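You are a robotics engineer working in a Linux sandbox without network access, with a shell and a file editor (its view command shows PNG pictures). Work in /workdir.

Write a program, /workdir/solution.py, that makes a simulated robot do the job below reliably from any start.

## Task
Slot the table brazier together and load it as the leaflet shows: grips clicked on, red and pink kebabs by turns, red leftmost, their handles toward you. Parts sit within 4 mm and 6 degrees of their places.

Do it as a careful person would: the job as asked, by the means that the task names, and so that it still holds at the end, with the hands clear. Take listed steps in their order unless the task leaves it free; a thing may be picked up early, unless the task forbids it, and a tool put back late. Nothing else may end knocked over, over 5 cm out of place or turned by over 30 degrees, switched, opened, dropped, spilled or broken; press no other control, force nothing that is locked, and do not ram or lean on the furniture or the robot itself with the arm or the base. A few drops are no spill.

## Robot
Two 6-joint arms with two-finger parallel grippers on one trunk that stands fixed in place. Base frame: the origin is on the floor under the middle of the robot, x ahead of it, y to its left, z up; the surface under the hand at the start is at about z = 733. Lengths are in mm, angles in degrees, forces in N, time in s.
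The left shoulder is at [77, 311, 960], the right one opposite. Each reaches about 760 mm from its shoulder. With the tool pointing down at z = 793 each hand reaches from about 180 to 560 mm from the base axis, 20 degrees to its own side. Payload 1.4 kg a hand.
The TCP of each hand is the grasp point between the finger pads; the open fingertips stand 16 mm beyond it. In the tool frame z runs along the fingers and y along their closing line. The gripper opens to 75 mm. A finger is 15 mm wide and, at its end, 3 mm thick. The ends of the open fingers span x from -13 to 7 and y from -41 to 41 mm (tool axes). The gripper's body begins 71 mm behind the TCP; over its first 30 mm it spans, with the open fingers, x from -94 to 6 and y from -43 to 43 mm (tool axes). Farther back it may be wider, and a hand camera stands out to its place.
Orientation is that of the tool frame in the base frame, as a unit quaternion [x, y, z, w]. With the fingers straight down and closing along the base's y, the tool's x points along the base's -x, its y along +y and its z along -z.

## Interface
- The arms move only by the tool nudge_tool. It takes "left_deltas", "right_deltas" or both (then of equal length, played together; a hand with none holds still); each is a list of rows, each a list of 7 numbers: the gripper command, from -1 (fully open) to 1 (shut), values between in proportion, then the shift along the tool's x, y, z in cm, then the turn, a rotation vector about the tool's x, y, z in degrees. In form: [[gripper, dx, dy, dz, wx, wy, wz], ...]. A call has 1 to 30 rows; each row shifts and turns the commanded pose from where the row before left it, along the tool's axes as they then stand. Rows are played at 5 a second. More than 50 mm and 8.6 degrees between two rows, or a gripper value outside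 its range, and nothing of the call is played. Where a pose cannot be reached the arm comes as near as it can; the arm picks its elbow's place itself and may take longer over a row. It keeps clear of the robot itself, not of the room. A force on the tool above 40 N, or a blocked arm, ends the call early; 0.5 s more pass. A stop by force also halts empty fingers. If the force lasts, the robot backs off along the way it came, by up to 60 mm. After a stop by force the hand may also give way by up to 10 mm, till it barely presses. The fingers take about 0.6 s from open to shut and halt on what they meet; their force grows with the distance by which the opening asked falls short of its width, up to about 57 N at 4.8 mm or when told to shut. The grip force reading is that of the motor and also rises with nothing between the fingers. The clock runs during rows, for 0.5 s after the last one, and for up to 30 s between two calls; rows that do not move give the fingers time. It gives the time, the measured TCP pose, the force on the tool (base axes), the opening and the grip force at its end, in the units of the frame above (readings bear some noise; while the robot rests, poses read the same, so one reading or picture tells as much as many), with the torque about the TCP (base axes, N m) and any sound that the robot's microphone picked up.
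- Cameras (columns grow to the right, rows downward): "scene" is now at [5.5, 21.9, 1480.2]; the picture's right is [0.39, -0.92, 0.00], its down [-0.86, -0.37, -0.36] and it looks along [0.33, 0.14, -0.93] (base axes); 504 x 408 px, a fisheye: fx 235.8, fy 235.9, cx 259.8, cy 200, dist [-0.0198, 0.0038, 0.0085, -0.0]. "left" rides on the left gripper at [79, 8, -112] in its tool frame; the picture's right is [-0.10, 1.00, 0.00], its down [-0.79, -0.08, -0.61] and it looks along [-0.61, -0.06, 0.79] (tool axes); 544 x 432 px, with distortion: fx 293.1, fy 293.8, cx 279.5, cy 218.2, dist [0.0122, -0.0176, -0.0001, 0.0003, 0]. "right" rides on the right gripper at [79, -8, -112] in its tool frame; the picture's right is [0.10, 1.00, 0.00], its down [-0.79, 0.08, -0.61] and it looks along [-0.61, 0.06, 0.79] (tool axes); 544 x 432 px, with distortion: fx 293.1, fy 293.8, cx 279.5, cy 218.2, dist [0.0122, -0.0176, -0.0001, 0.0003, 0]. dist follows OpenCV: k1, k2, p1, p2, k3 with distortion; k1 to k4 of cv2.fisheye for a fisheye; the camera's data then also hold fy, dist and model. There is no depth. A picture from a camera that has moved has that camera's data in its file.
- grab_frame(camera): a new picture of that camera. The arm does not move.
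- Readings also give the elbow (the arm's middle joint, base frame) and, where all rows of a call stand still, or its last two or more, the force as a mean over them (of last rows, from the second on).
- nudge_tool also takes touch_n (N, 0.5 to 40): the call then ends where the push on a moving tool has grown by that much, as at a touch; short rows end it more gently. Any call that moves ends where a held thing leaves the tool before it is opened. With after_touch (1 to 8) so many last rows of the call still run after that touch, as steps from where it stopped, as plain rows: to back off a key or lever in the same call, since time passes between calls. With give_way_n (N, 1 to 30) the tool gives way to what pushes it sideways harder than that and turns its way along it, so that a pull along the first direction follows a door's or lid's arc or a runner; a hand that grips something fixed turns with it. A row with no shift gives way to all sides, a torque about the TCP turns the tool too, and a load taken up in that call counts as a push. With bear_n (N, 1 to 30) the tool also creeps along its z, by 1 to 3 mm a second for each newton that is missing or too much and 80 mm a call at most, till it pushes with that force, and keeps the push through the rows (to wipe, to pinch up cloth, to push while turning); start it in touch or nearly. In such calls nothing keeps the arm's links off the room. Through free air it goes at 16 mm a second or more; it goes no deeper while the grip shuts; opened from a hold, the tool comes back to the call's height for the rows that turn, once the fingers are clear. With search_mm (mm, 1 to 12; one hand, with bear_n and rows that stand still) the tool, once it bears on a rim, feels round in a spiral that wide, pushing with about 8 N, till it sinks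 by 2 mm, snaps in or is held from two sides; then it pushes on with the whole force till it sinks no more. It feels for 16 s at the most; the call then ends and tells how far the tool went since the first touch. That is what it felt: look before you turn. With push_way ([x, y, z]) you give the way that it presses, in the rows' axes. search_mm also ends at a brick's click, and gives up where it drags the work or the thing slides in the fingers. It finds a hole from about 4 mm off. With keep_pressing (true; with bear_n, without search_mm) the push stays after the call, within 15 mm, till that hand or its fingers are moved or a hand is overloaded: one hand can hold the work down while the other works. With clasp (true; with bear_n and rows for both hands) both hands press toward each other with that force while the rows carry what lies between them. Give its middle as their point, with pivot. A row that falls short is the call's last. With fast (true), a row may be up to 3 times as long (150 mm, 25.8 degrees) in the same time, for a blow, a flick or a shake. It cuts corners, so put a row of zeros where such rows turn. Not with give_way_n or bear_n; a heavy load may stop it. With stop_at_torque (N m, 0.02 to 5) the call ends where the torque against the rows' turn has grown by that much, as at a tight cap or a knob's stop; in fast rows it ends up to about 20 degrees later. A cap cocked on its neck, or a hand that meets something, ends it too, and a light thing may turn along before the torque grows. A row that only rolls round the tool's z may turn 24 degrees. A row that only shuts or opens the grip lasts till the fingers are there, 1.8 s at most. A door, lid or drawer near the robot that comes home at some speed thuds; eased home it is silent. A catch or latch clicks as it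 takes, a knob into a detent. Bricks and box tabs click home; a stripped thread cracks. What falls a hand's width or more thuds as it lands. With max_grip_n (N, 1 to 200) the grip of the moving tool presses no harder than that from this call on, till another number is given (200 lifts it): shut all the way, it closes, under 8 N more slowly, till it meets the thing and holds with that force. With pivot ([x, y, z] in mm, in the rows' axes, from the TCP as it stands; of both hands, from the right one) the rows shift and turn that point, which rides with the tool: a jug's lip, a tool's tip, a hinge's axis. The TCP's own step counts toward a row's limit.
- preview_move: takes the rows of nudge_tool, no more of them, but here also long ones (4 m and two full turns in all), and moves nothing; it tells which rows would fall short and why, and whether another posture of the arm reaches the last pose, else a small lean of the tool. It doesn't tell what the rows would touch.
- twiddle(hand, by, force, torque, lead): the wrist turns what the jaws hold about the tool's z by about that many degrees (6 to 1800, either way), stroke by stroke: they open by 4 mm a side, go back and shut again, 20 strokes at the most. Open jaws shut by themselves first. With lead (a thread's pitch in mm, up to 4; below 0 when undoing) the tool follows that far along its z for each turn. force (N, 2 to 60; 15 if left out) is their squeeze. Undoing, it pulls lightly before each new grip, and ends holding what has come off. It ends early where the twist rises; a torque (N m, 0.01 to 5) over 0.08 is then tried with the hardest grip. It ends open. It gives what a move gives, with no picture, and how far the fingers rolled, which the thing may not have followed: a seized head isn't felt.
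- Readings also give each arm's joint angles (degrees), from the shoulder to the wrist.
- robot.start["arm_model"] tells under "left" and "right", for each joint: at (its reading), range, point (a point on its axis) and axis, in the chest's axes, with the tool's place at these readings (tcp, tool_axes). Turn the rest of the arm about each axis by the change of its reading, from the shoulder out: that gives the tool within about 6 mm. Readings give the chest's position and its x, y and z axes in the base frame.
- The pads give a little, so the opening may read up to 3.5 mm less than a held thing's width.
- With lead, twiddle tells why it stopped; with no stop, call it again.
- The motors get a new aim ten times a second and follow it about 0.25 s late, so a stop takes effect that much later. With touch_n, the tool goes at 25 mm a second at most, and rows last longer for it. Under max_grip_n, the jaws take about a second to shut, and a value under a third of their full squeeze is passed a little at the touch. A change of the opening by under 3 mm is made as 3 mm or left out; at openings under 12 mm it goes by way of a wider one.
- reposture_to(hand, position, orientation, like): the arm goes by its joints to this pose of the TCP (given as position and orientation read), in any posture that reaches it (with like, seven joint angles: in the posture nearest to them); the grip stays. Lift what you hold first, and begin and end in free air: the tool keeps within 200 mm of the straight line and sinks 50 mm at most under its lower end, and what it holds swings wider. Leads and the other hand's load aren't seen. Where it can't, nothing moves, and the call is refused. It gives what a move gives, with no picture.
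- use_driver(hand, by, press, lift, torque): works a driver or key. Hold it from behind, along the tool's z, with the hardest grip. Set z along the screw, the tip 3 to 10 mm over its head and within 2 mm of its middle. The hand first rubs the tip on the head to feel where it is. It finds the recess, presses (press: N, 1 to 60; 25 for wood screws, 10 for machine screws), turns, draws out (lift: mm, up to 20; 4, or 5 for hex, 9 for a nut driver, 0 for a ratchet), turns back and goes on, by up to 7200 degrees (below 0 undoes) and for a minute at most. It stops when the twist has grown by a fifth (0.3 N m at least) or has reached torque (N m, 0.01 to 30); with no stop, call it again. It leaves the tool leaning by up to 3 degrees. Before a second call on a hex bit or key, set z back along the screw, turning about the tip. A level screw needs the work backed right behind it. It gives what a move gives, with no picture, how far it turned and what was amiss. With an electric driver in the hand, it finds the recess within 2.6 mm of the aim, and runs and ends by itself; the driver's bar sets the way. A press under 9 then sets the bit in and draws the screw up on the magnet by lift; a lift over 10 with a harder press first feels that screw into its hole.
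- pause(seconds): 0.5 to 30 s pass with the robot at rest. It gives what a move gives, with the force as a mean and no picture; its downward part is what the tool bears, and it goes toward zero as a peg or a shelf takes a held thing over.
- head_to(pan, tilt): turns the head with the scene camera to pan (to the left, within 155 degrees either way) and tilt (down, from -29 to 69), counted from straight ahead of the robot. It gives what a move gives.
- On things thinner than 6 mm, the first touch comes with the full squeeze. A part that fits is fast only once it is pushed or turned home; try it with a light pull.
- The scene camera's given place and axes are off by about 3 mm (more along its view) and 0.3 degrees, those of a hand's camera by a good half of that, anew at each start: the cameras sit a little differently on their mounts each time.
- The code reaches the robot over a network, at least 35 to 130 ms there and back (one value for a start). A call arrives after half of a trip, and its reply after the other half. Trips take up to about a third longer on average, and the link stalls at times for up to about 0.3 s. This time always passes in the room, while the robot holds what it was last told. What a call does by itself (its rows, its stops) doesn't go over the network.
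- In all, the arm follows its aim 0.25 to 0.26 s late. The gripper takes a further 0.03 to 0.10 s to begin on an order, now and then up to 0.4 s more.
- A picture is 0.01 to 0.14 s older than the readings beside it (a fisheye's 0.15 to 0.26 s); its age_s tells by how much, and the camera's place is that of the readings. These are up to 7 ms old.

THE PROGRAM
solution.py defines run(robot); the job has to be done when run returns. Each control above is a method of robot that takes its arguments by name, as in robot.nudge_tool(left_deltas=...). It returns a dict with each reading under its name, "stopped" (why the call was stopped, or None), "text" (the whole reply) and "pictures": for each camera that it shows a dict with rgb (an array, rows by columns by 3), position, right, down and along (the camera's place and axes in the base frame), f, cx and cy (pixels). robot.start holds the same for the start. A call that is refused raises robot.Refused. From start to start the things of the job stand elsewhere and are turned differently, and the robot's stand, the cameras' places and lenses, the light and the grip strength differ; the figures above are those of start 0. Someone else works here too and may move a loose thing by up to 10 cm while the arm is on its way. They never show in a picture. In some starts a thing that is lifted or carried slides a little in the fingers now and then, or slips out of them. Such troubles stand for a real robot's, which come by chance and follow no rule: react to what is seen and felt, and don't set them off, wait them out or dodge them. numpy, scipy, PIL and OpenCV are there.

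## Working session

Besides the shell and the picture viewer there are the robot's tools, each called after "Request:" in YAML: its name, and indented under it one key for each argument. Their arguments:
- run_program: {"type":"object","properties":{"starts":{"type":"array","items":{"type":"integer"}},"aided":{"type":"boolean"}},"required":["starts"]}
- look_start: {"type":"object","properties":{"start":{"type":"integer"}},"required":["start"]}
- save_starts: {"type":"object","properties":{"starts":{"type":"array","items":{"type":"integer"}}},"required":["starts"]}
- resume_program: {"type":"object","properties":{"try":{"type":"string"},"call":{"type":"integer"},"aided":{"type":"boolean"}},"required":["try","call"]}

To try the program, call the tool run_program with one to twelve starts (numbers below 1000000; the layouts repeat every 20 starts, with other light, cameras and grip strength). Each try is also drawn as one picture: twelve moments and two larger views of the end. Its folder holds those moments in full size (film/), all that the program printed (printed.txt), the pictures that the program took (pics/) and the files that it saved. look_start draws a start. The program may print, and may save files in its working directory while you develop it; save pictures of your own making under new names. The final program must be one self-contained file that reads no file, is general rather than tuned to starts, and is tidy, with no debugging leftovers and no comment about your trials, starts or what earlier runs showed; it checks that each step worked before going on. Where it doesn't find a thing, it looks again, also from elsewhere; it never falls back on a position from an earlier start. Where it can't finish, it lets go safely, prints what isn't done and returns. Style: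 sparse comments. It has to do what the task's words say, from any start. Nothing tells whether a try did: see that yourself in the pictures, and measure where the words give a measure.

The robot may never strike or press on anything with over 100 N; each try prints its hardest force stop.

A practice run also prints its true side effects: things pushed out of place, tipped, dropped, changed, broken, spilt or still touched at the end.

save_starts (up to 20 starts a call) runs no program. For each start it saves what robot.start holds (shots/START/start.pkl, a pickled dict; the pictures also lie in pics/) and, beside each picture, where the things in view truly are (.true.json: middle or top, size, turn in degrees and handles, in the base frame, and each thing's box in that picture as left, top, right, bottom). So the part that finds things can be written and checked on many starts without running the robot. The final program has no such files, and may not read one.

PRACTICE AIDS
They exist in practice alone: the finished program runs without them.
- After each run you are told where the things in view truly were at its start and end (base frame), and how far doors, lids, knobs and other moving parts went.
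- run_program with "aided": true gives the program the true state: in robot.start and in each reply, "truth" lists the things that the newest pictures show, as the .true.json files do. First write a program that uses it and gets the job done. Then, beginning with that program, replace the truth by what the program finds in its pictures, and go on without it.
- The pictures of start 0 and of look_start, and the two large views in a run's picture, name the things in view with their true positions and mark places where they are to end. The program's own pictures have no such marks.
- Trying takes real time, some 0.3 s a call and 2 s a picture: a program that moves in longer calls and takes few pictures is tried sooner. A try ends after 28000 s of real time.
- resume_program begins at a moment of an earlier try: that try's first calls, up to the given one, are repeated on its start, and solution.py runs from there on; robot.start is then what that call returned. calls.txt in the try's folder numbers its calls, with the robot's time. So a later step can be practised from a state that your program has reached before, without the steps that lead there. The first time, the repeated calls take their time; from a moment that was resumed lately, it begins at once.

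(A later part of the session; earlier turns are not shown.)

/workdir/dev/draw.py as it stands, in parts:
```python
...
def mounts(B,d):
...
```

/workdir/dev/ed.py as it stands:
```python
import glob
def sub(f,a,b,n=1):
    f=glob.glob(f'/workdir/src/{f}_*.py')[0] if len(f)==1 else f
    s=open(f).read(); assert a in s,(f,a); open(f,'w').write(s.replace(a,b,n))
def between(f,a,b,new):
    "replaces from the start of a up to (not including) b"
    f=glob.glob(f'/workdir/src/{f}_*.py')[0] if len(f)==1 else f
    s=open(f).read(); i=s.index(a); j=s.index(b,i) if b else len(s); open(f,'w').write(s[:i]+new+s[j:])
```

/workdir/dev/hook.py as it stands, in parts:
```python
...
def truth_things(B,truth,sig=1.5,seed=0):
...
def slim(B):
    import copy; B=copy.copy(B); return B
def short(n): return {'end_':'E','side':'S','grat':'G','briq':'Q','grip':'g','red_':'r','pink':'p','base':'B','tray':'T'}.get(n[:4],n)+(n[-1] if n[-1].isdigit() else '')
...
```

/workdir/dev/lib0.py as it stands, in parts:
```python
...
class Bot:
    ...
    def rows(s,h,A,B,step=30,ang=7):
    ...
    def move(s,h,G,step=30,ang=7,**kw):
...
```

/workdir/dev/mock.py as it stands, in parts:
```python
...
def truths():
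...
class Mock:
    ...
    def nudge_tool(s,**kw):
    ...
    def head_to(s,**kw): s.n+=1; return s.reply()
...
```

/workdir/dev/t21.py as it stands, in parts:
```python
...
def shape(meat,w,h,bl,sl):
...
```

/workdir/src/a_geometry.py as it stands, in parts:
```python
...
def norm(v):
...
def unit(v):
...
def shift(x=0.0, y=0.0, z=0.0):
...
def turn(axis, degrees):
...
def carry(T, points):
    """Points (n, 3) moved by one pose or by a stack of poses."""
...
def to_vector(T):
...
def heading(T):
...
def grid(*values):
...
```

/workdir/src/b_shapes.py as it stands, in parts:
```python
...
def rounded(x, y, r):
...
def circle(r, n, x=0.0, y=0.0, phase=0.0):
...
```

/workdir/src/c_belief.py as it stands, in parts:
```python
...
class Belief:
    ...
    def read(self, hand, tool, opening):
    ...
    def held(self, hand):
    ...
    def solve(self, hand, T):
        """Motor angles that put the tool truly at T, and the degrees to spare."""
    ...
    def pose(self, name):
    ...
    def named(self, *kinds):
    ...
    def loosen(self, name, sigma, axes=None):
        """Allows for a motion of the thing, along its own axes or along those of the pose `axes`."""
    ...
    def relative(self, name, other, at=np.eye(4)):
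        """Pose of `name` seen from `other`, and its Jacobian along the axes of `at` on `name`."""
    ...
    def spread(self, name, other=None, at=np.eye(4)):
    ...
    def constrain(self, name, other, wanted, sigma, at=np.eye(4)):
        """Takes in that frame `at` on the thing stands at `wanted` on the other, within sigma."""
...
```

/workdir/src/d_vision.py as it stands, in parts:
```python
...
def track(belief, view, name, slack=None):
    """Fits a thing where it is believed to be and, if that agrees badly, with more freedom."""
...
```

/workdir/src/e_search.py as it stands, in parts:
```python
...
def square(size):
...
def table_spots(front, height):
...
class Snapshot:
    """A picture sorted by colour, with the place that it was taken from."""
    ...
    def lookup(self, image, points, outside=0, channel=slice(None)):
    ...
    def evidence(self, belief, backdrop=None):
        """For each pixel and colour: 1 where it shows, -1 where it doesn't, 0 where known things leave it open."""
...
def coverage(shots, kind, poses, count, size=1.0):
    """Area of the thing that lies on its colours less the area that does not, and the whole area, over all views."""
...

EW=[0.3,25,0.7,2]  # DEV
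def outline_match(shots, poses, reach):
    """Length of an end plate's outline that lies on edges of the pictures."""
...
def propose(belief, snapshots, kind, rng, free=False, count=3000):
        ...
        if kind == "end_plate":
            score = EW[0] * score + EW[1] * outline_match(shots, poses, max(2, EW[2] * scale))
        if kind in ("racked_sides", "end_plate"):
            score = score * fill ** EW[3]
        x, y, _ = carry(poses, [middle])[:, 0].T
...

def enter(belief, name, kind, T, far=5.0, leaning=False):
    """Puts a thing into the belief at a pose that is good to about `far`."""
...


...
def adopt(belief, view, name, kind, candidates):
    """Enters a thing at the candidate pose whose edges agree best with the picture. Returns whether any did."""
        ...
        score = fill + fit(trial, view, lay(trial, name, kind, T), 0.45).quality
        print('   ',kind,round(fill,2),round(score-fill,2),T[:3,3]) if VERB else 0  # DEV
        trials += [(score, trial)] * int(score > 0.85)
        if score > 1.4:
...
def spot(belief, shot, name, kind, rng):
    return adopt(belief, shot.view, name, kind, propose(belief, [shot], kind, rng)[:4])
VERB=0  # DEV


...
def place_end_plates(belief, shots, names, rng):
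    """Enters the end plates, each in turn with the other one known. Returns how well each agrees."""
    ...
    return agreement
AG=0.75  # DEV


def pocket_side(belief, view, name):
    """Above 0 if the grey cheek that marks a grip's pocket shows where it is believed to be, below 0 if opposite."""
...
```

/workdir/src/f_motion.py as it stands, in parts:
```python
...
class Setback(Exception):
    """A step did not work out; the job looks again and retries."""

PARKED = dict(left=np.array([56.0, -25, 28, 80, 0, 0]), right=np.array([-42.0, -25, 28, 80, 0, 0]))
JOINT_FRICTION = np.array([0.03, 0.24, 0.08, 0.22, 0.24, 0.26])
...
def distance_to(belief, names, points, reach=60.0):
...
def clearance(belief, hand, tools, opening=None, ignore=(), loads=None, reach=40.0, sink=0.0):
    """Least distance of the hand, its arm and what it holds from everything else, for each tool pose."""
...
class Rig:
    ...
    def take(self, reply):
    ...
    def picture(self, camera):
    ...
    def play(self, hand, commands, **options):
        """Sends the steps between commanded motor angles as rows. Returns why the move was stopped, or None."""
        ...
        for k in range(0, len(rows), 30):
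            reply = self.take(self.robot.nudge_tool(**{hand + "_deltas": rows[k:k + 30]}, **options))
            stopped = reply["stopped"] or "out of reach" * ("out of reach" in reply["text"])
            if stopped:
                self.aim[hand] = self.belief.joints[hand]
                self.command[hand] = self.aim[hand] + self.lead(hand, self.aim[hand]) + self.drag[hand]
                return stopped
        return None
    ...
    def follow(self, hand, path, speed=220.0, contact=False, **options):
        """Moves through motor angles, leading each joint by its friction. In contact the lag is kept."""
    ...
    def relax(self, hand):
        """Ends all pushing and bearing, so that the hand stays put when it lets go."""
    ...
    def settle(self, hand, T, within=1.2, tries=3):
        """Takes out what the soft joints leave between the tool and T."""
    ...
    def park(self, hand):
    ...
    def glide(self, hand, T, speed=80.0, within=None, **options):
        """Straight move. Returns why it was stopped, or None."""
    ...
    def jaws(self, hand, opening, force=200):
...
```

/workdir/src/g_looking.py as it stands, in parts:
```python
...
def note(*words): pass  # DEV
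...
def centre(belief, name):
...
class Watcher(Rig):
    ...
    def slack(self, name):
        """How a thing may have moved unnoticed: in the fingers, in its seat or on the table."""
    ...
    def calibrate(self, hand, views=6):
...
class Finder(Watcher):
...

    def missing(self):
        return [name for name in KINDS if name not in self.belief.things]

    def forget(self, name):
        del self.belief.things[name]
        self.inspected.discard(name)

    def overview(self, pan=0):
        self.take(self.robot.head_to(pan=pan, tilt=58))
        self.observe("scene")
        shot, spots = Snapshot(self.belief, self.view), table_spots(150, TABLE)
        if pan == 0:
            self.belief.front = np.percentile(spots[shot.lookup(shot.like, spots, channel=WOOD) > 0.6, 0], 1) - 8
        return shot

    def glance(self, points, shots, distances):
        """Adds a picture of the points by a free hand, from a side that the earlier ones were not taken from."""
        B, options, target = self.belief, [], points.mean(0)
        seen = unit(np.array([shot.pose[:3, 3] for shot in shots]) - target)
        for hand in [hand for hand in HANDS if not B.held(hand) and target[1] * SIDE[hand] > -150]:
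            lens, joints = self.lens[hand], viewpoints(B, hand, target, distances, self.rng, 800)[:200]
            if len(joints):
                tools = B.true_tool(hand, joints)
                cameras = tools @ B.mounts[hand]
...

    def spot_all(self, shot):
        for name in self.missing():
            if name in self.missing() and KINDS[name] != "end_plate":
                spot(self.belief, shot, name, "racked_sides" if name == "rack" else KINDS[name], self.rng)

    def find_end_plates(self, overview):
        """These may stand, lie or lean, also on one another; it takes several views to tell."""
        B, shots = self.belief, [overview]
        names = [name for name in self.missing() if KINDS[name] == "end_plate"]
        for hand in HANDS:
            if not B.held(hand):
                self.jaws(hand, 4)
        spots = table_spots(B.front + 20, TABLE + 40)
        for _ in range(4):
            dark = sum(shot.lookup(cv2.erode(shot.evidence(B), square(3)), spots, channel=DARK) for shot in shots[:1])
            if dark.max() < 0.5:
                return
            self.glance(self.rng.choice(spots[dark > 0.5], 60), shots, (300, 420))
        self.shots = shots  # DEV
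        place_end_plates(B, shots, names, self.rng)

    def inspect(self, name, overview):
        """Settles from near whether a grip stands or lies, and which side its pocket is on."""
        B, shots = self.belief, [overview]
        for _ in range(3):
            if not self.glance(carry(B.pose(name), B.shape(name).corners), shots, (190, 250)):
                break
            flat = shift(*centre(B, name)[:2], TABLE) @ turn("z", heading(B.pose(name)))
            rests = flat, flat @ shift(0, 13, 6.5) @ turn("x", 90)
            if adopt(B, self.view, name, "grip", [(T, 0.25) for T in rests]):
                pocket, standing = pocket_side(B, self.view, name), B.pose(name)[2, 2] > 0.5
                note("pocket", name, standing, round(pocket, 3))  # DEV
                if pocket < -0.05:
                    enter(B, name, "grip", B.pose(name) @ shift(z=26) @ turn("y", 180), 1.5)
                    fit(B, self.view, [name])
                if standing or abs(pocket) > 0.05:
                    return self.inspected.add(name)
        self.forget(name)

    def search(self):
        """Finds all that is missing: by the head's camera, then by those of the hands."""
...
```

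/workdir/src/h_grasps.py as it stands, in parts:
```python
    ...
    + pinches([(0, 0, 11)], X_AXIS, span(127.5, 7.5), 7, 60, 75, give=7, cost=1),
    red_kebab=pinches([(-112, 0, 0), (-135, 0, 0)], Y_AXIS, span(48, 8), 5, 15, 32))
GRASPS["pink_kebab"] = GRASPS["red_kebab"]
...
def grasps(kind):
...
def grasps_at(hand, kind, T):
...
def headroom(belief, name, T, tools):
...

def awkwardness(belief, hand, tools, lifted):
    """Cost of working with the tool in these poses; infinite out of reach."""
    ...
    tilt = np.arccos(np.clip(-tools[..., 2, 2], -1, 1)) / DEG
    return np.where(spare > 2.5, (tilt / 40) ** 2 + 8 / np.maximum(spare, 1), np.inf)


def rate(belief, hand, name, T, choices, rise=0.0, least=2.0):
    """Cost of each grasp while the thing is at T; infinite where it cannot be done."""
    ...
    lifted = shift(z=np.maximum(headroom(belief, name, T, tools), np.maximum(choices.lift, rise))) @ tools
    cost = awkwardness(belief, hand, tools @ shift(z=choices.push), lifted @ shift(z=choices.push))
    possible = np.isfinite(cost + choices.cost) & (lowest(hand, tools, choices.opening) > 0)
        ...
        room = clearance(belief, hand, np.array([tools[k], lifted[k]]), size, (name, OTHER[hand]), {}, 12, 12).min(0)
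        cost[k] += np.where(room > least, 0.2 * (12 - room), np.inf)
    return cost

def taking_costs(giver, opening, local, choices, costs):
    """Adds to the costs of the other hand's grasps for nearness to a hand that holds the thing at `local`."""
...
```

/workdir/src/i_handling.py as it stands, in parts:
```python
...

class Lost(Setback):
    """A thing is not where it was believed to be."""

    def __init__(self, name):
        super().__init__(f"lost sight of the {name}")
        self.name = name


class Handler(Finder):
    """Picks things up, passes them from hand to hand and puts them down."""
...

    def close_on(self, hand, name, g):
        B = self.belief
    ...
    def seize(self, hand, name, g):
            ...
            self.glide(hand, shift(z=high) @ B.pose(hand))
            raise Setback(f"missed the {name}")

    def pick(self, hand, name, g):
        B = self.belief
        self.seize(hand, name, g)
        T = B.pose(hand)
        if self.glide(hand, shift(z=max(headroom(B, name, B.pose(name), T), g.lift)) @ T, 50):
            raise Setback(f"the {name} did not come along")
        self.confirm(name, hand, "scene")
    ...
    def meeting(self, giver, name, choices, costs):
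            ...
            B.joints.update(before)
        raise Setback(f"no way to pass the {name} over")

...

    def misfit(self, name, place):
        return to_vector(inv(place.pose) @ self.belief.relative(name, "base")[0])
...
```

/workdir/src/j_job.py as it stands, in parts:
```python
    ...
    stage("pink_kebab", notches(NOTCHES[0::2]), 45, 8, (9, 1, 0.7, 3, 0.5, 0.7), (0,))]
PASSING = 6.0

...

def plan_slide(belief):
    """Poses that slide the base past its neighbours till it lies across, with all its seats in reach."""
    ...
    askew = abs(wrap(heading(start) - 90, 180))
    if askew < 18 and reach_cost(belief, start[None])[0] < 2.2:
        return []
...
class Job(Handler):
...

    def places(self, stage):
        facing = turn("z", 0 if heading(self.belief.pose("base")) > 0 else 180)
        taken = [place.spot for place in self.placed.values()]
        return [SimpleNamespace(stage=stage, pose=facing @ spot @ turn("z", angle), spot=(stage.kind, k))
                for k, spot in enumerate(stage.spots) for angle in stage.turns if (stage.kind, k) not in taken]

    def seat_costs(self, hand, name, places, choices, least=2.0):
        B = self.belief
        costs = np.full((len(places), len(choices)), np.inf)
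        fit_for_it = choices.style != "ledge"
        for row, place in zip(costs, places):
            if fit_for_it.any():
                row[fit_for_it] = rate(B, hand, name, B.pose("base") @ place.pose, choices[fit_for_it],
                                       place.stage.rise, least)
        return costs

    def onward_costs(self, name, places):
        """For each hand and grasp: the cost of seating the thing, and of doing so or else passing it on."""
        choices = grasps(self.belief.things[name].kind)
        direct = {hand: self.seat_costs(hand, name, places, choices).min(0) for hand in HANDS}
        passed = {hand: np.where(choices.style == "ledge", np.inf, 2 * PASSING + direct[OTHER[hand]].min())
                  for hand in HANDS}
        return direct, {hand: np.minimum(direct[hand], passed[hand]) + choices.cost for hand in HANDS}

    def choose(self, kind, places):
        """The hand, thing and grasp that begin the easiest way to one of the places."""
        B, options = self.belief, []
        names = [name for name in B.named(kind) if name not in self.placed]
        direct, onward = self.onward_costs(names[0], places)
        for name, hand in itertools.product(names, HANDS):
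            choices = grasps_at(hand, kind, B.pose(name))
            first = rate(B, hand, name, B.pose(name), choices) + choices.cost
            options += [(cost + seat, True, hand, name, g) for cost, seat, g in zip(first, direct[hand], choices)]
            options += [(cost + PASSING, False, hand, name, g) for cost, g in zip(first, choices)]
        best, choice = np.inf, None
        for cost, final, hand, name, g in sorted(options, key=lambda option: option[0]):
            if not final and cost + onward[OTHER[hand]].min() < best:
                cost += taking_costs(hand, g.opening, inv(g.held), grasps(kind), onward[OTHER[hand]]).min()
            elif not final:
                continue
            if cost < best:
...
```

```bash
cd /workdir/dev; python3 - <<'E'
from ed import *
# --- search
sub('e','EW=[0.3,25,0.7,2]  # DEV\n','')
sub('e','EW[0] * score + EW[1] * outline_match(shots, poses, max(2, EW[2] * scale))','0.3 * score + 25 * outline_match(shots, poses, max(2, 0.7 * scale))')
sub('e','fill ** EW[3]','fill ** 2')
sub('e','AG=0.75  # DEV\n','')
sub('e','< AG:','< 0.55:')
sub('e','VERB=0  # DEV\n','')
sub('e',"        print('   ',kind,round(fill,2),round(score-fill,2),T[:3,3]) if VERB else 0  # DEV\n",'')
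sub('e','def enter(','''def is_gone(belief, shot, name):
    """Whether the picture speaks against the thing's believed place more than for it."""
    shots = [(shot, shot.evidence(belief, name))]
    score, whole = coverage(shots, belief.things[name].kind, belief.pose(name)[None], 400)
    FILLS.append(f"{name}:{score[0] / whole[0]:.2f}")  # DEV
    return score[0] < -0.1 * whole[0]
FILLS=[]  # DEV


def enter(''')
between('g','    def forget(self','    def glance','''    def forget(self, name):
        self.belief.things.pop(name, None)
        self.inspected.discard(name)

    def overview(self, pan):
        self.take(self.robot.head_to(pan=pan, tilt=58))
        B = self.belief
        self.view = self.picture("scene")
        for name in B.named("base", "tray"):
            track(B, self.view, name, ([45, 45, 0.3, 0.2, 0.2, 10], shift(*centre(B, name))))
        shot, spots = Snapshot(B, self.view), table_spots(150, TABLE)
        if not B.things:
            B.front = np.percentile(spots[shot.lookup(shot.like, spots, channel=WOOD) > 0.6, 0], 1) - 8
        for name in B.named("grate", "briquette", "grip", "red_kebab", "pink_kebab", "end_plate"):
            if B.things[name].parent is None and is_gone(B, shot, name):
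                self.forget(name)
        note("fills", *FILLS); FILLS.clear()  # DEV
        return shot

''')
between('g','    def spot_all',None,'''    def spot_all(self, shot):
        for name in self.missing():
            if name in self.missing() and KINDS[name] != "end_plate":
                spot(self.belief, shot, name, "racked_sides" if name == "rack" else KINDS[name], self.rng)

    def find_end_plates(self, shots):
        """These may stand, lie or lean, also on one another; it takes several views to tell."""
        B, names = self.belief, self.missing("end_plate")
        spots = table_spots(B.front + 20, TABLE + 40)
        dark = shots[0].lookup(cv2.erode(shots[0].evidence(B), square(3)), spots, channel=DARK) > 0.5
        if dark.sum() < 15:
            dark = norm(spots - centre(B, "rack") - (130, 0, 0)) < 120
        for _ in range(4):
            self.glance(self.rng.choice(spots[dark], 60), shots, (300, 420))
        self.shots = shots  # DEV
        agreement = place_end_plates(B, shots, names, self.rng)
        note("end plates", agreement)  # DEV
        self.inspected |= {name for name in names if agreement[name] > 0.33}

    def inspect(self, name):
        """Settles from near whether a grip stands or lies, and which side its pocket is on."""
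        B, shots = self.belief, []
        for _ in range(3):
            if not self.glance(carry(B.pose(name), B.shape(name).corners), shots, (190, 250)):
                break
            flat = shift(*centre(B, name)[:2], TABLE) @ turn("z", heading(B.pose(name)))
            rests = flat, flat @ shift(0, 13, 6.5) @ turn("x", 90)
            if adopt(B, self.view, name, "grip", [(T, 0.25) for T in rests]):
                pocket, standing = pocket_side(B, self.view, name), B.pose(name)[2, 2] > 0.5
                note("pocket", name, standing, round(pocket, 3))  # DEV
                if pocket < -0.05:
                    enter(B, name, "grip", B.pose(name) @ shift(z=26) @ turn("y", 180), 1.5)
                    fit(B, self.view, [name])
                if standing or abs(pocket) > 0.05:
                    return self.inspected.add(name)
        raise Lost(name)

    def search(self, *kinds):
        """Looks over the table by the head's camera, and for missing things of these kinds also by the hands'."""
        B, plain = self.belief, set(kinds) - {"end_plate"}
        B.floor = TALLEST
        try:
            for hand in HANDS:
                self.park(hand)
            for pan in (0, 25, -25):
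                if pan == 0 or self.missing(*plain):
                    shots = [self.overview(pan)]
                    self.spot_all(shots[0])
            if "tray" in B.things and "rack" in B.things:
                B.fence = np.array([min(B.pose("tray")[1, 3] - 380, -600), B.pose("rack")[1, 3] + 450])
            for hand in sorted(set(HANDS) - self.calibrated, reverse=True):
                self.calibrate(hand)
                self.calibrated.add(hand)
            if self.missing(*kinds):
                self.shut_free_hands()
            for y, x in zip(*grid((330, 0, -330), (320, 600))):
                if self.missing(*plain) and self.glance(np.c_[circle(120, 12, x, y), [TABLE] * 12], shots, (360, 440)):
                    self.spot_all(shots.pop())
            if self.missing(*set(kinds) - plain):
                self.find_end_plates(shots)
        finally:
            B.floor = TABLE

    def shut_free_hands(self):
        for hand in HANDS:
            if not self.belief.held(hand):
                self.jaws(hand, 4)
''')
sub('g','''    def missing(self):
        return [name for name in KINDS if name not in self.belief.things]''','''    def missing(self, *kinds):
        return [name for name, kind in KINDS.items() if kind in kinds and name not in self.belief.things]''')
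sub('g','''        for name in self.missing():
            if name in self.missing() and KINDS[name] != "end_plate":
                spot(self.belief, shot, name, "racked_sides" if name == "rack" else KINDS[name], self.rng)''','''        for name, kind in KINDS.items():
            if name not in self.belief.things and kind != "end_plate":
                spot(self.belief, shot, name, "racked_sides" if kind == "rack" else kind, self.rng)''')
sub('g','''        seen = unit(np.array([shot.pose[:3, 3] for shot in shots]) - target)''','''        seen = unit(np.array([B.mounts["scene"][:3, 3]] + [shot.pose[:3, 3] for shot in shots]) - target)''')
between('i','class Lost','class Handler','')
sub('f','PARKED = ','''class Lost(Setback):
    """A thing is not where it was believed to be."""

    def __init__(self, name):
        super().__init__(f"lost sight of {name}")
        self.name = name


PARKED = ''')
sub('h','5, 15, 32))','5, 15, 32, force=15))')
E
cat ../src/i_handling.py | head -20
```

```text
from h_grasps import *  # DEV


# ---------------------------------------------------------------- handling

class Handler(Finder):
    """Picks things up, passes them from hand to hand and puts them down."""

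    def __init__(self, robot):
        super().__init__(robot)
        self.grasp = {}

    def confirm(self, name, *cameras):
        """Makes sure by the first camera that shows it well that the thing is where it is believed to be."""
        for camera in cameras:
            found = self.observe(camera, [name])[name]
            if found.ok and found.seen > 5:
                return
        raise Lost(name)
```

```bash
cd /workdir/dev; python3 - <<'E'
from ed import *
sub('h','''def awkwardness(belief, hand, tools, lifted):''','''def awkwardness(belief, hand, tools, lifted, least=2.5):''')
sub('h','np.where(spare > 2.5,','np.where(spare > least,')
sub('h','rise=0.0, least=2.0):','rise=0.0, least=2.5):')
sub('h','lifted @ shift(z=choices.push))','lifted @ shift(z=choices.push), least)')
sub('h','np.where(room > least, 0.2','np.where(room > least - 0.5, 0.2')
sub('h','def taking_costs','''def burden(belief, name, others):
    """Cost for other things that lie in the way of lifting this one."""
    lifted = carry(shift(z=np.arange(8, 60, 2.5)) @ belief.pose(name), belief.shape(name).skin)
    return min((distance_to(belief, set(others) - {name}, lifted, 5) < 0).sum() / 4, 20)


def taking_costs''')
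between('i','    def confirm','    def close_on','''    def confirm(self, name, *cameras):
        """Makes sure by the first camera that shows it well that the thing is where it is believed to be."""
        if not any(shows(self.observe(camera, [name])[name]) for camera in cameras):
            raise Lost(name)

''')
sub('i','class Handler','''def shows(found):
    return found.ok and found.seen > 5


class Handler''')
sub('i','self.grasp = {}','self.grasp, self.origin = {}, {}')
sub('i','''        self.seize(hand, name, g)
        T = B.pose(hand)
''','''        self.seize(hand, name, g)
        T, self.origin[name] = B.pose(hand), B.pose(name)
''')
between('i','    def misfit',None,'''    def lower(self, hand, name, T):
        """Sets the held thing down at T, outside the brazier."""
        B = self.belief

        def over(height):
            return shift(z=height) @ T @ inv(B.relative(name, hand)[0])

        self.park(OTHER[hand])
        self.go(hand, over(50))
        self.observe(hand, [name])
        self.glide(hand, over(10), 60, within=2)
        self.glide(hand, over(-1), 40, contact=True)
        self.let_go(hand, name)
        enter(B, name, B.things[name].kind, T, 3)
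        self.glide(hand, shift(z=60) @ B.pose(hand))
        self.confirm(name, hand, "scene")

    def misfit(self, name, place):
        return to_vector(inv(place.pose) @ self.belief.relative(name, "base")[0])

    def put(self, hand, name, place):
        """Lowers the held thing into its place and lets go."""
        B, helper, stage = self.belief, OTHER[hand], place.stage
        focus, cameras = [name, "base"], [hand]

        def over(height):
            return shift(z=height) @ B.pose("base") @ place.pose @ inv(B.relative(name, hand)[0])

        def sink(height):
            """Goes down and, if the thing catches, circles till it finds its way."""
            self.glide(hand, over(height), 40, contact=True)
            for radius in (3, 6, None):
                note("down", height, self.misfit(name, place), self.lag(hand))  # DEV
                if self.misfit(name, place)[2] < max(height, stage.snap) + 4.5:
                    return True
                if radius:
                    ring = shift(*np.vstack([circle(radius, 8)] * 2 + [(0, 0)]).T)
                    self.follow(hand, B.solve(hand, ring @ over(height))[0], 20, contact=True)
            return False

        self.park(helper)
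        self.go(hand, over(stage.rise))
        first = self.observe(hand, focus)
        if first["base"].seen > 8 and not first["base"].ok:
            self.confirm("base", "scene")
        self.settle(hand, over(stage.rise), 3)
        B.loosen(name, [0.7, 0.2, 0.7, 0.2, 0.7, 0.2], B.pose(hand))
        mouth = carry(B.pose("base") @ place.pose, [(0, 0, stage.entry)])
        if self.aim_camera(helper, mouth, focus, B.relative(name, "base")[1], (190, 320), 45):
            cameras.insert(0, helper)
        for attempt in range(3):
            self.glide(hand, over(stage.entry + 8), 60, within=2)
            note("blind", self.misfit(name, place))  # DEV
            if not any([shows(self.observe(camera, focus)[name]) for camera in cameras]):
                raise Lost(name)
            note("mouth", self.misfit(name, place), B.spread(name, "base"))  # DEV
            self.settle(hand, over(stage.entry + 8))
            self.heard = ""
            if stage.entry > 10 and not sink(stage.entry - 10):
                continue
            if stage.play[1] > 2:
                self.glide(hand, over(8), 50, within=1)
            if sink(-3) and (not stage.snap or self.press(hand)):
                break
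        else:
            self.glide(hand, over(stage.rise))
            raise Setback(f"{name} does not go in")
        self.let_go(hand, name, "base")
        self.placed[name] = place
        B.loosen(name, [1, 1, 2, 2, 2, 1])
        B.constrain(name, "base", place.pose, stage.play)
        rise = max(headroom(B, name, B.pose(name), B.pose(hand)) + 10, stage.rise / 2)
        self.glide(hand, shift(z=rise) @ B.pose(hand), 70)
        self.confirm(name, *cameras, "scene")
        note("placed", self.misfit(name, place))  # DEV
''')
sub('i','self.grasp, self.origin = {}, {}','self.grasp, self.origin, self.placed = {}, {}, {}')
for a in ('missed the {name}','the {name} did not come along','pass the {name} over'):
    s=open('/workdir/src/i_handling.py').read().replace(a,a.replace('the {','{')); open('/workdir/src/i_handling.py','w').write(s)
sub('j','''        super().__init__(robot)
        self.placed = {}
''','''        super().__init__(robot)
        self.setbacks, self.slides = 0, 0
''')
sub('j','[1::2]','[::-2]'); sub('j','[0::2]','[-2::-2]')
between('j','    def places(self',None,'''    def places(self, stage):
        """The ways in which a part may sit in the first free spot of a stage."""
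        facing = turn("z", 0 if heading(self.belief.pose("base")) > 0 else 180)
        taken = [place.spot for place in self.placed.values()]
        free = [k for k in range(len(stage.spots)) if (stage.kind, k) not in taken]
        return [SimpleNamespace(stage=stage, pose=facing @ stage.spots[k] @ turn("z", angle), spot=(stage.kind, k))
                for k in free[:1] for angle in stage.turns]

    def seat_costs(self, hand, name, places, choices, least=2.5):
        B = self.belief
        costs = np.full((len(places), len(choices)), np.inf)
        fit_for_it = choices.style != "ledge"
        for row, place in zip(costs, places):
            if fit_for_it.any():
                row[fit_for_it] = rate(B, hand, name, B.pose("base") @ place.pose, choices[fit_for_it],
                                       place.stage.rise, least)
        return costs

    def onward_costs(self, name, places):
        """For each hand and grasp: the cost of seating the thing, and of doing so or else passing it on."""
        choices = grasps(self.belief.things[name].kind)
        direct = {hand: self.seat_costs(hand, name, places, choices).min(0) for hand in HANDS}
        passed = {hand: np.where(choices.style == "ledge", np.inf, 2 * PASSING + direct[OTHER[hand]].min())
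                  for hand in HANDS}
        return direct, {hand: np.minimum(direct[hand], passed[hand]) + choices.cost for hand in HANDS}

    def pick_costs(self, hand, name, T):
        """The grasps on a thing at T, and their costs. After setbacks chance has a say, so that others get tried."""
        choices = grasps_at(hand, self.belief.things[name].kind, T)
        chance = self.rng.uniform(0, 0.7 * self.setbacks, len(choices))
        return choices, rate(self.belief, hand, name, T, choices) + choices.cost + chance

    def choose(self, names, places):
        """The hand, thing and grasp that begin the easiest way to one of the places."""
        B, options, kind = self.belief, [], places[0].stage.kind
        direct, onward = self.onward_costs(names[0], places)
        for name, hand in itertools.product(names, HANDS):
            choices, first = self.pick_costs(hand, name, B.pose(name))
            first += burden(B, name, names)
            options += [(cost + seat, True, hand, name, g) for cost, seat, g in zip(first, direct[hand], choices)]
            options += [(cost + PASSING * (1 if "plate" in kind else 4), kind in SET_DOWN, hand, name, g)
                        for cost, g in zip(first, choices)]
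        best, choice = np.inf, None
        for cost, final, hand, name, g in sorted(options, key=lambda option: option[0]):
            if not final and cost + onward[OTHER[hand]].min() < best:
                cost += taking_costs(hand, g.opening, inv(g.held), grasps(kind), onward[OTHER[hand]]).min()
            elif not final:
                continue
            if cost < best:
                best, choice = cost, (hand, name, g)
        if choice is None:
            raise Setback(f"no way to take a {kind} to its place")
        note("choose", choice[:2], choice[2].style, to_vector(choice[2].pose), round(best, 1))  # DEV
        return choice

    def actual_grasp(self, hand, name):
        grasp = np.array([self.grasp[hand]], GRASP).view(np.recarray)
        grasp.pose[0] = inv(self.belief.relative(name, hand)[0])
        return grasp

    def free_spots(self, hand, name, count=30):
        """Poses on free parts of the table in which the hand can leave the thing as it lay before."""
        B, rest, shape = self.belief, self.origin[name], self.belief.shape(name)
        spots = self.rng.uniform((B.front + shape.radius + 20, -250), (520, 300), (600, 2))
        spots = spots[floor_room(B, name, spots) > shape.radius + 25]
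        rest = shift(*-carry(rest, [shape.middle])[0, :2], TABLE - carry(rest, shape.corners)[:, 2].min()) @ rest
        poses = shift(*spots.T) @ turn("z", self.rng.uniform(0, 360, len(spots))) @ rest
        tools = poses @ self.actual_grasp(hand, name).pose
        costs = awkwardness(B, hand, tools, shift(z=60) @ tools) + np.abs(spots[:, 1]) / 60
        return [poses[k] for k in np.argsort(costs)[:count] if np.isfinite(costs[k]) and clearance(
            B, hand, tools[k], self.grasp[hand].opening, (name, OTHER[hand]), {}, sink=20) > 12]

    def relay(self, hand, name, places):
        """Sets the thing down where either hand can take it anew and reach its place."""
        direct, spots = self.onward_costs(name, places)[0], self.free_spots(hand, name)
        costs = [min((self.pick_costs(h, name, T)[1] + direct[h]).min() for h in HANDS) for T in spots]
        if not np.isfinite(costs).any():
            raise Setback(f"no spot to leave {name} for the other hand")
        note("relay", to_vector(spots[np.argmin(costs)]), np.round(costs, 1))  # DEV
        self.lower(hand, name, spots[np.argmin(costs)])

    def carry_on(self, hand, name, places):
        """Seats the held thing or, if this grasp can't, passes it on."""
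        kind = places[0].stage.kind
        costs = self.seat_costs(hand, name, places, self.actual_grasp(hand, name), 0)[:, 0]
        note("put", name, hand, places[0].spot, costs.round(1))  # DEV
        if np.isfinite(costs.min()):
            self.put(hand, name, places[costs.argmin()])
        elif kind in SET_DOWN:
            self.relay(hand, name, places)
        else:
            self.hand_over(hand, name, grasps(kind), self.onward_costs(name, places)[1][OTHER[hand]])

    def at_hand(self, kind):
        """The parts of a kind that are still to be placed and whose poses are known well."""
        return [name for name in self.belief.named(kind) if name not in self.placed
                and (kind != "end_plate" or name in self.inspected)]

    def fetch(self, places):
        kind = places[0].stage.kind
        if not self.at_hand(kind):
            for name in set(self.belief.named(kind)) - set(self.placed):
                self.forget(name)
            self.search(kind)
        if not self.at_hand(kind):
            raise Setback(f"no {kind} found")
        for name in sorted(set(self.at_hand(kind)) - self.inspected) * (kind == "grip"):
            self.inspect(name)
        self.pick(*self.choose(self.at_hand(kind), places))

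    def reopen(self):
        """Counts the parts that do not sit in their places as not placed."""
        for name, place in list(self.placed.items()):
            misfit = self.misfit(name, place) if name in self.belief.things else np.full(6, 99)
            if norm(misfit[:3]) > 3.2 or norm(misfit[3:]) > 5:
                print(f"{name} does not sit right")
                del self.placed[name]

    def check(self):
        """Looks the finished brazier over from two sides."""
        B, shots = self.belief, []
        for name in self.placed:
            B.loosen(name, [0.7] * 6, shift(*centre(B, name)))
        points = carry(B.pose("base"), np.c_[rounded(140, 120, 40), [100] * 16])
        for _ in range(2):
            if self.glance(points, shots, (300, 400)):
                for name in B.named("grip", "red_kebab", "pink_kebab"):
                    found = track(B, self.view, name, self.slack(name))
                    note("check", name, round(found.seen), round(found.quality, 2), self.misfit(name, self.placed[name]))  # DEV
                    if found.seen > 15 and found.quality < 0.4:
                        raise Lost(name)
        self.reopen()

    def step(self):
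        """Makes the next move. Returns whether the job is done."""
        B = self.belief
        if "base" not in B.things or not self.calibrated:
            self.search(*COUNTS)
            return False
        self.reopen()
        holding = [(hand, name) for hand in HANDS for name in B.held(hand)]
        route = [] if self.placed or holding else plan_slide(B, 1.5 * self.slides)
        places = next(filter(None, map(self.places, STAGES)), None)
        if route:
            self.slides += 1
            self.slide_base(route)
        elif holding:
            self.carry_on(*holding[0], self.places(next(s for s in STAGES if s.kind == KINDS[holding[0][1]])))
        elif places:
            self.fetch(places)
        else:
            self.check()
            return not any(map(self.places, STAGES))
        return False

    def back_off(self):
        """Ends all pressing, notes what has slipped away and lifts low hands clear."""
        B = self.belief
        for hand in HANDS:
            if B.pressing[hand]:
                self.bear(hand, 0.0)
            for name in B.held(hand) * (B.opening[hand] < max(1, self.grasp[hand].width - 8) if B.held(hand) else 0):
                print(f"{name} has slipped out of the fingers")
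                self.forget(name)
                self.relax(hand)
            if not B.held(hand) and not self.asked[hand]:
                self.jaws(hand, B.opening[hand] + 16)
            if clearance(B, hand, B.pose(hand), ignore=[OTHER[hand]]) < 10:
                rising = shift(z=[50, 35, 20, 0]) @ B.pose(hand)
                self.glide(hand, rising[np.argmax(B.solve(hand, rising)[1] > 0)], 50)

    def recover(self, setback):
        """Looks at everything anew, and more closely at a thing that was lost from sight."""
        B, name, shots = self.belief, getattr(setback, "name", None), []
        self.back_off()
        self.search()
        if name not in B.things:
            return
        parent = B.things[name].parent
        if parent in HANDS:
            B.loosen(name, [8, 1, 8, 3, 20, 3], B.pose(parent))
            return self.confirm(name, "scene", parent)
        for _ in range(2):
            if self.glance(carry(B.pose(name), B.shape(name).corners), shots, (250, 350)):
                found = track(B, self.view, name, ([10, 10, 6, 6, 6, 8], shift(*centre(B, name))))
                if shows(found) and found.quality > 0.65:
                    return
        if name != "base" or not self.placed:
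            self.forget(name)

    def retire(self):
        """Sets down whatever is still held and takes the hands away."""
        B = self.belief
        for hand in HANDS:
            with contextlib.suppress(*TROUBLES):
                self.back_off()
            for name in B.held(hand):
                for T in self.free_spots(hand, name)[:3] + [self.origin[name]]:
                    with contextlib.suppress(*TROUBLES):
                        if B.held(hand):
                            self.lower(hand, name, T)
            with contextlib.suppress(*TROUBLES):
                self.park(hand)

    def work(self):
        setback, furthest = None, 0
        for _ in range(150):
            try:
                if setback:
                    self.recover(setback)
                setback = None
                if self.step():
                    break
            except TROUBLES as trouble:
                note(__import__("traceback").format_exc())  # DEV
                print(f"setback: {trouble}")
                setback, self.setbacks = trouble, self.setbacks + 1
                if self.setbacks > GIVE_UP:
                    break
            if len(self.placed) > furthest:
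                furthest, self.setbacks = len(self.placed), 0
        self.retire()
        left = [name for name, kind in KINDS.items() if name not in self.placed and any(s.kind == kind for s in STAGES)]
        print("not done: " + ", ".join(left) if left else "the brazier is assembled and loaded")


def run(robot):
    Job(robot).work()
''')
sub('j','PASSING = 6.0','''PASSING, GIVE_UP = 6.0, 7
SET_DOWN = ("grate", "briquette", "grip")
TROUBLES = (Setback, ArithmeticError, LookupError, ValueError)''')
sub('a','import copy','import contextlib\nimport copy')
sub('j','def plan_slide(belief):','def plan_slide(belief, leeway):')
sub('j','[0] < 2.2:','[0] < 2.2 + leeway:')
sub('f','''            reply = self.take(self.robot.nudge_tool(**{hand + "_deltas": rows[k:k + 30]}, **options))
            stopped = reply["stopped"] or "out of reach" * ("out of reach" in reply["text"])
''','''            try:
                reply = self.take(self.robot.nudge_tool(**{hand + "_deltas": rows[k:k + 30]}, **options))
                stopped = reply["stopped"] or "out of reach" * ("out of reach" in reply["text"])
            except self.robot.Refused:
                stopped = "refused"
''')
E
cat > t9.py <<'E'
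# whole job on the kinematic mock
from mock import *
import i_handling,j_job
from j_job import *
D=truths(); V='-v' in sys.argv
class Fake(Job):
    def observe(s,c,focus=(),extra=3): s.pics+=1; return {n:SimpleNamespace(ok=True,seen=99,quality=1,step=0) for n in focus}
    def close_on(s,hand,name,g):
        s.robot.w[hand]=g.width; s.asked[hand]=g.width; s.grasp[hand]=g; s.belief.put(name,s.belief.things[name].kind,inv(g.held),[.1]*6,hand); s.story+=hand[0].upper(); return True
    def lead(s,hand,j): return j*0
    def aim_camera(s,*a,**k): return False
    def check(s): pass
    def press(s,h): return True
    def let_go(s,hand,name,parent=None):
        Job.let_go(s,hand,name,parent)
        if parent: s.belief.things[name].local=s._place.pose; s.story+=f'{s._place.spot[1]} '
        else: s.story+='_'
    def put(s,hand,name,place): s._place=place; Job.put(s,hand,name,place)
if V: i_handling.note=j_job.note=lambda *a:print('   ',*a) if a[0] in('choose','put','relay','slide') else None
for s in [int(a) for a in sys.argv[1:] if a[0]!='-']:
    R=Fake(Mock(s)); B=R.belief; truth_things(B,D[s]); R.pics=0; R.story=''; t=time.time(); R.calibrated=set(HANDS); R.inspected=set(B.things)
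    try:
        for k in HANDS: R.park(k)
        for k in range(70):
            if R.step(): break
        else: R.story+='LOOP'
    except Exception as e:
        R.story+=f' !!{e!r}'
        if V: import traceback; traceback.print_exc()
    print(s,B.pose('base')[:2,3],R.story,f'calls {R.robot.n} pics {R.pics} {time.time()-t:.0f}s',flush=True)
E
export OMP_NUM_THREADS=1; python3 t9.py 0 1 2 3 4 5 6 7 8 9 > ../v/m1 2>&1 & python3 t9.py 10 11 12 13 14 15 16 17 18 19 > ../v/m2 2>&1; wait; cat ../v/m1 ../v/m2
```

```text
0 [485.6 109.2] L_LRL0 LR1 L0 L1 L0 L0 L1 R0 R1 L0 R1 R2 R0 R1 R2  calls 302 pics 89 13s
1 [504.9 -43.1] R_L0 LR1 L0 L1 L0 L0 R1 R0 R !!Setback('no spot to leave grip2 for the other hand') calls 177 pics 48 9s
2 [454.  22.] L0 LR1 L0 L1 L0 L0 R1 R_L0 R1 R0 R1 R2 R0 R1 R2  calls 263 pics 83 13s
3 [513.  92.] L0 LR1 L0 L1 L0 L0 L1 L0 R1 R0 R1 R2 R0 R1 R2  calls 243 pics 79 11s
4 [465. 123.] L0 LR1 L0 L1 L0 L0 L1 R0 R1 L0 L1 R2 L0 R1 R2  calls 252 pics 79 12s
5 [483.  -2.] L0 LR1 L0 L1 L0 L0 R1 R_L0 R1 R0 R1 R2 R0 R1 R2  calls 275 pics 83 12s
6 [488.  82.] L0 LR1 L0 L1 L0 L0 L1 L0 R_L1 L0 R1 R2 R0 R1 R2  calls 275 pics 83 15s
7 [479.4 160.7] L_L_L0 L1 L0 L1 L0 L0 L1 L_L0 R1 L0 R1 R2 R0 R1 R2  calls 302 pics 83 14s
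8 [487.1   1.2] R_L0 LR1 L0 L1 L0 L0 L1 R0 R_R1 R0 R1 R2 R0 R1 R2  calls 276 pics 85 12s
9 [532.5  79.3] L_L_L0 LR1 L0 L1 L0 L0 L1 R_L0 R_L1 R0 R1 R2 R0 R1 R2  calls 319 pics 91 14s
10 [439. 113.] L0 L1 L0 L1 L0 L0 L1 L0 R1 L0 R1 R2 R0 R1 R2  calls 242 pics 75 12s
11 [526.3 118.4] L_L0 LR1 L0 L1 L0 L0  !!Setback('no way to take a briquette to its place') calls 117 pics 36 6s
12 [473.  -1.] L0 LR1 L0 L1 L0 L0 R1 R0 R_R1 R0 R1 R2 R0 R1 R2  calls 262 pics 83 14s
13 [493.  84.] L0 LR1 L0 L1 L0 L0 L1 L0 R1 L0 R1 R2 R0 R1 R2  calls 258 pics 79 12s
14 [507. 110.] L0 LR1 L0 L1 L0 L0 L1 L0 R1 L0 R1 R2 R0 R1 R2  calls 255 pics 79 11s
15 [563.6  75.7] L_L_L0 LR1 L0 L1 L0 L0 L1 L0 R1 R0 R1 R2 R0 R1 R2  calls 294 pics 83 12s
16 [514.9  64.9] L_LRL0 LR1 L0 L1 L0 L0 L1 L0 R1 R0 R1 R2 R0 R1 R2  calls 284 pics 89 12s
17 [491.  90.] LRL0 LR1 L0 L1 L0 L0 L_L1 L0 L1 L0 R1 R2 R0 R1 R2  calls 290 pics 91 14s
18 [555.   25.9] L_LR0  !!Setback('no way to take a end_plate to its place') calls 46 pics 11 1s
19 [511.5  65. ] L_L0 LR1 L0 L1 L0 L0 L1 R0 R1 R0 R1 R2 R0 R1 R2  calls 254 pics 81 11s
```

```bash
cd /workdir/dev; python3 t9.py -v 1 11 18 2>&1 | grep -v '^  File\|^    [a-z~^ ]*[(=.]' | cut -c1-200; grep -A17 -E '^--- (1|11|18) ' ../truths.txt | grep -E 'briq|grip|---|end|grate'; cat t12.py
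```

```text
Traceback (most recent call last):
f_motion.Setback: no spot to leave grip2 for the other hand
    slide [505. -42.] 100.0 [29. 29. 24. 21. 19. 17. 16. 15.]
    put end_plate1 left ('end_plate', 0) [inf 0.8]
    put end_plate2 left ('end_plate', 1) [inf inf]
    put end_plate2 right ('end_plate', 1) [inf 1.1]
    put side_plate2 left ('side_plate', 0) [inf 0.9]
    put side_plate1 left ('side_plate', 1) [inf 2.4]
    put briquette2 left ('briquette', 0) [2.5 inf]
    put briquette1 right ('briquette', 1) [inf 2.8]
    put grip1 right ('grip', 0) [inf 1.4]
    put grip2 right ('grip', 1) [inf inf]
1 [504.9 -43.1] R_L0 LR1 L0 L1 L0 L0 R1 R0 R !!Setback('no spot to leave grip2 for the other hand') calls 177 pics 48 8s
Traceback (most recent call last):
f_motion.Setback: no way to take a briquette to its place
    slide [528. 118.] -80.00000000000001 [26. 15.]
    put end_plate1 left ('end_plate', 0) [0.7 inf]
    put end_plate2 left ('end_plate', 1) [inf inf]
    put end_plate2 right ('end_plate', 1) [inf 1.3]
    put side_plate1 left ('side_plate', 0) [0.6 inf]
    put side_plate2 left ('side_plate', 1) [3.1 inf]
    put briquette1 left ('briquette', 0) [2.  3.3]
11 [526.3 118.4] L_L0 LR1 L0 L1 L0 L0  !!Setback('no way to take a briquette to its place') calls 117 pics 36 6s
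Traceback (most recent call last):
f_motion.Setback: no way to take a end_plate to its place
    slide [554.  26.] -81.0 [21. 22. 11.]
    put end_plate2 left ('end_plate', 0) [inf inf]
    put end_plate2 right ('end_plate', 0) [inf 2.2]
18 [555.   25.9] L_LR0  !!Setback('no way to take a end_plate to its place') calls 46 pics 11 2s
--- 1 [272.3, 26.5, 952.3] [203.1, -518.1, 987.2] [-4.6, 68.8] [-0.0, 0.1, 960.1] [   9.7   -4.5 1480.1]
   brazier end plate [550.0, 280.0, 801.0] [180.0, 32.0, 125.0] -90.0 0 [739.0, 864.0] 
   brazier end plate [642.0, 371.0, 745.0] [180.0, 32.0, 125.0] -62.0 98 [721.0, 769.0] 
   charcoal briquette [283.0, -157.0, 749.0] [86.0, 36.0, 31.0] -166.0 0 [733.0, 764.0] 
   charcoal briquette [336.0, -72.0, 749.0] [86.0, 36.0, 31.0] 138.0 0 [733.0, 764.0] 
   coal grate [350.0, 221.0, 749.0] [229.0, 118.0, 32.0] -89.0 0 [733.0, 765.0] 
   wooden carrying grip [323.0, -462.0, 746.0] [60.0, 13.0, 26.0] -102.0 0 [733.0, 759.0] 
   wooden carrying grip [376.0, -173.0, 739.0] [60.0, 13.0, 26.0] -2.0 90 [733.0, 746.0] 
--- 2 [292.8, 409.1, 984.3] [376.5, -256.9, 951.4] [13.7, 68.8] [-0.0, -0.2, 960.0] [   8.4   13.2 1480.2]
--- 11 [315.1, 541.4, 952.6] [312.9, -113.5, 981.0] [17.5, 68.8] [-0.0, -0.1, 959.9] [   7.3   16.9 1480.2]
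   brazier end plate [550.0, 430.0, 801.0] [180.0, 32.0, 125.0] -90.0 0 [739.0, 864.0] 
   brazier end plate [721.0, 449.0, 744.0] [180.0, 32.0, 125.0] -101.0 99 [719.0, 770.0] 
   charcoal briquette [309.0, 240.0, 749.0] [86.0, 36.0, 31.0] 96.0 0 [733.0, 764.0] 
   charcoal briquette [371.0, 222.0, 749.0] [86.0, 36.0, 31.0] -87.0 0 [733.0, 764.0] 
   coal grate [322.0, 449.0, 749.0] [229.0, 118.0, 32.0] -92.0 0 [733.0, 765.0] 
   wooden carrying grip [323.0, -174.0, 746.0] [60.0, 13.0, 26.0] -101.0 0 [733.0, 759.0] 
   wooden carrying grip [340.0, -25.0, 739.0] [60.0, 13.0, 26.0] -153.0 90 [733.0, 746.0] 
--- 12 [273.1, 22.8, 952.2] [315.0, -238.8, 1016.2] [0.0, 53.8] [0.1, 0.1, 960.1] [2.7400e+01 1.0000e-01 1.4972e+03]
--- 18 [359.3, 482.4, 949.2] [234.3, -490.1, 1025.4] [-6.1, 48.7] [-0.1, 0.2, 959.9] [  31.8   -8.3 1503.9]
   brazier end plate [600.0, 330.0, 801.0] [180.0, 32.0, 125.0] -90.0 0 [739.0, 864.0] 
   brazier end plate [717.0, 358.0, 753.0] [180.0, 32.0, 125.0] -88.0 83 [730.0, 776.0] 
   charcoal briquette [370.0, 94.0, 749.0] [86.0, 36.0, 31.0] 175.0 0 [733.0, 764.0] 
   charcoal briquette [379.0, -13.0, 749.0] [86.0, 36.0, 31.0] -48.0 0 [733.0, 764.0] 
   coal grate [369.0, 251.0, 749.0] [229.0, 118.0, 32.0] -95.0 0 [733.0, 765.0] 
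   wooden carrying grip [319.0, -190.0, 739.0] [60.0, 13.0, 26.0] 95.0 90 [733.0, 746.0] 
   wooden carrying grip [328.0, -313.0, 746.0] [60.0, 13.0, 26.0] -76.0 0 [733.0, 759.0] 
--- 19 [283.6, 428.8, 951.1] [318.0, -234.1, 1001.3] [-2.2, 63.6] [0.2, -0.0, 960.0] [  16.3   -2.3 1485.4]
from mock import *
from j_job import *
def load(run,n):
    R=Job(Mock(19)); R.__dict__.update(pickle.load(open(glob.glob(f'/workdir/runs/{run}*/ck{n}.pk')[0],'rb'))); return R
import glob
def why(B,h,name,T,G,rise=0,top=8):
    tools=T@G.pose; lifted=shift(z=np.maximum(headroom(B,name,T,tools),np.maximum(G.lift,rise)))@tools
    c=awkwardness(B,h,tools,lifted)+G.cost
    for k in np.argsort(c)[:top]:
        if np.isfinite(c[k]):
            pts=carry(np.array([tools[k],lifted[k]]),hand_shape(h,G.opening[k]).skin)
            d={n:distance_to(B,[n],pts).min().round(1) for n in B.things if n!=name}
            print(h,k,c[k].round(1),G.pose[k][:3,3],G.pose[k][:3,2],'low',lowest(h,tools[k:k+1],G.opening[k:k+1]),{n:float(v) for n,v in d.items() if v<9},clearance(B,h,np.array([tools[k],lifted[k]]),G.opening[k],(name,OTHER[h]),{},12,12))
if __name__=='__main__':
    R=load('021',205); B=R.belief; name='briquette1'
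    for h in HANDS:
        why(B,h,name,B.pose(name),grasps_at(h,'briquette',B.pose(name)),top=3)
        for p in R.places(STAGES[3]): why(B,h,name,B.pose('base')@p.pose,grasps('briquette'),90,4)
```

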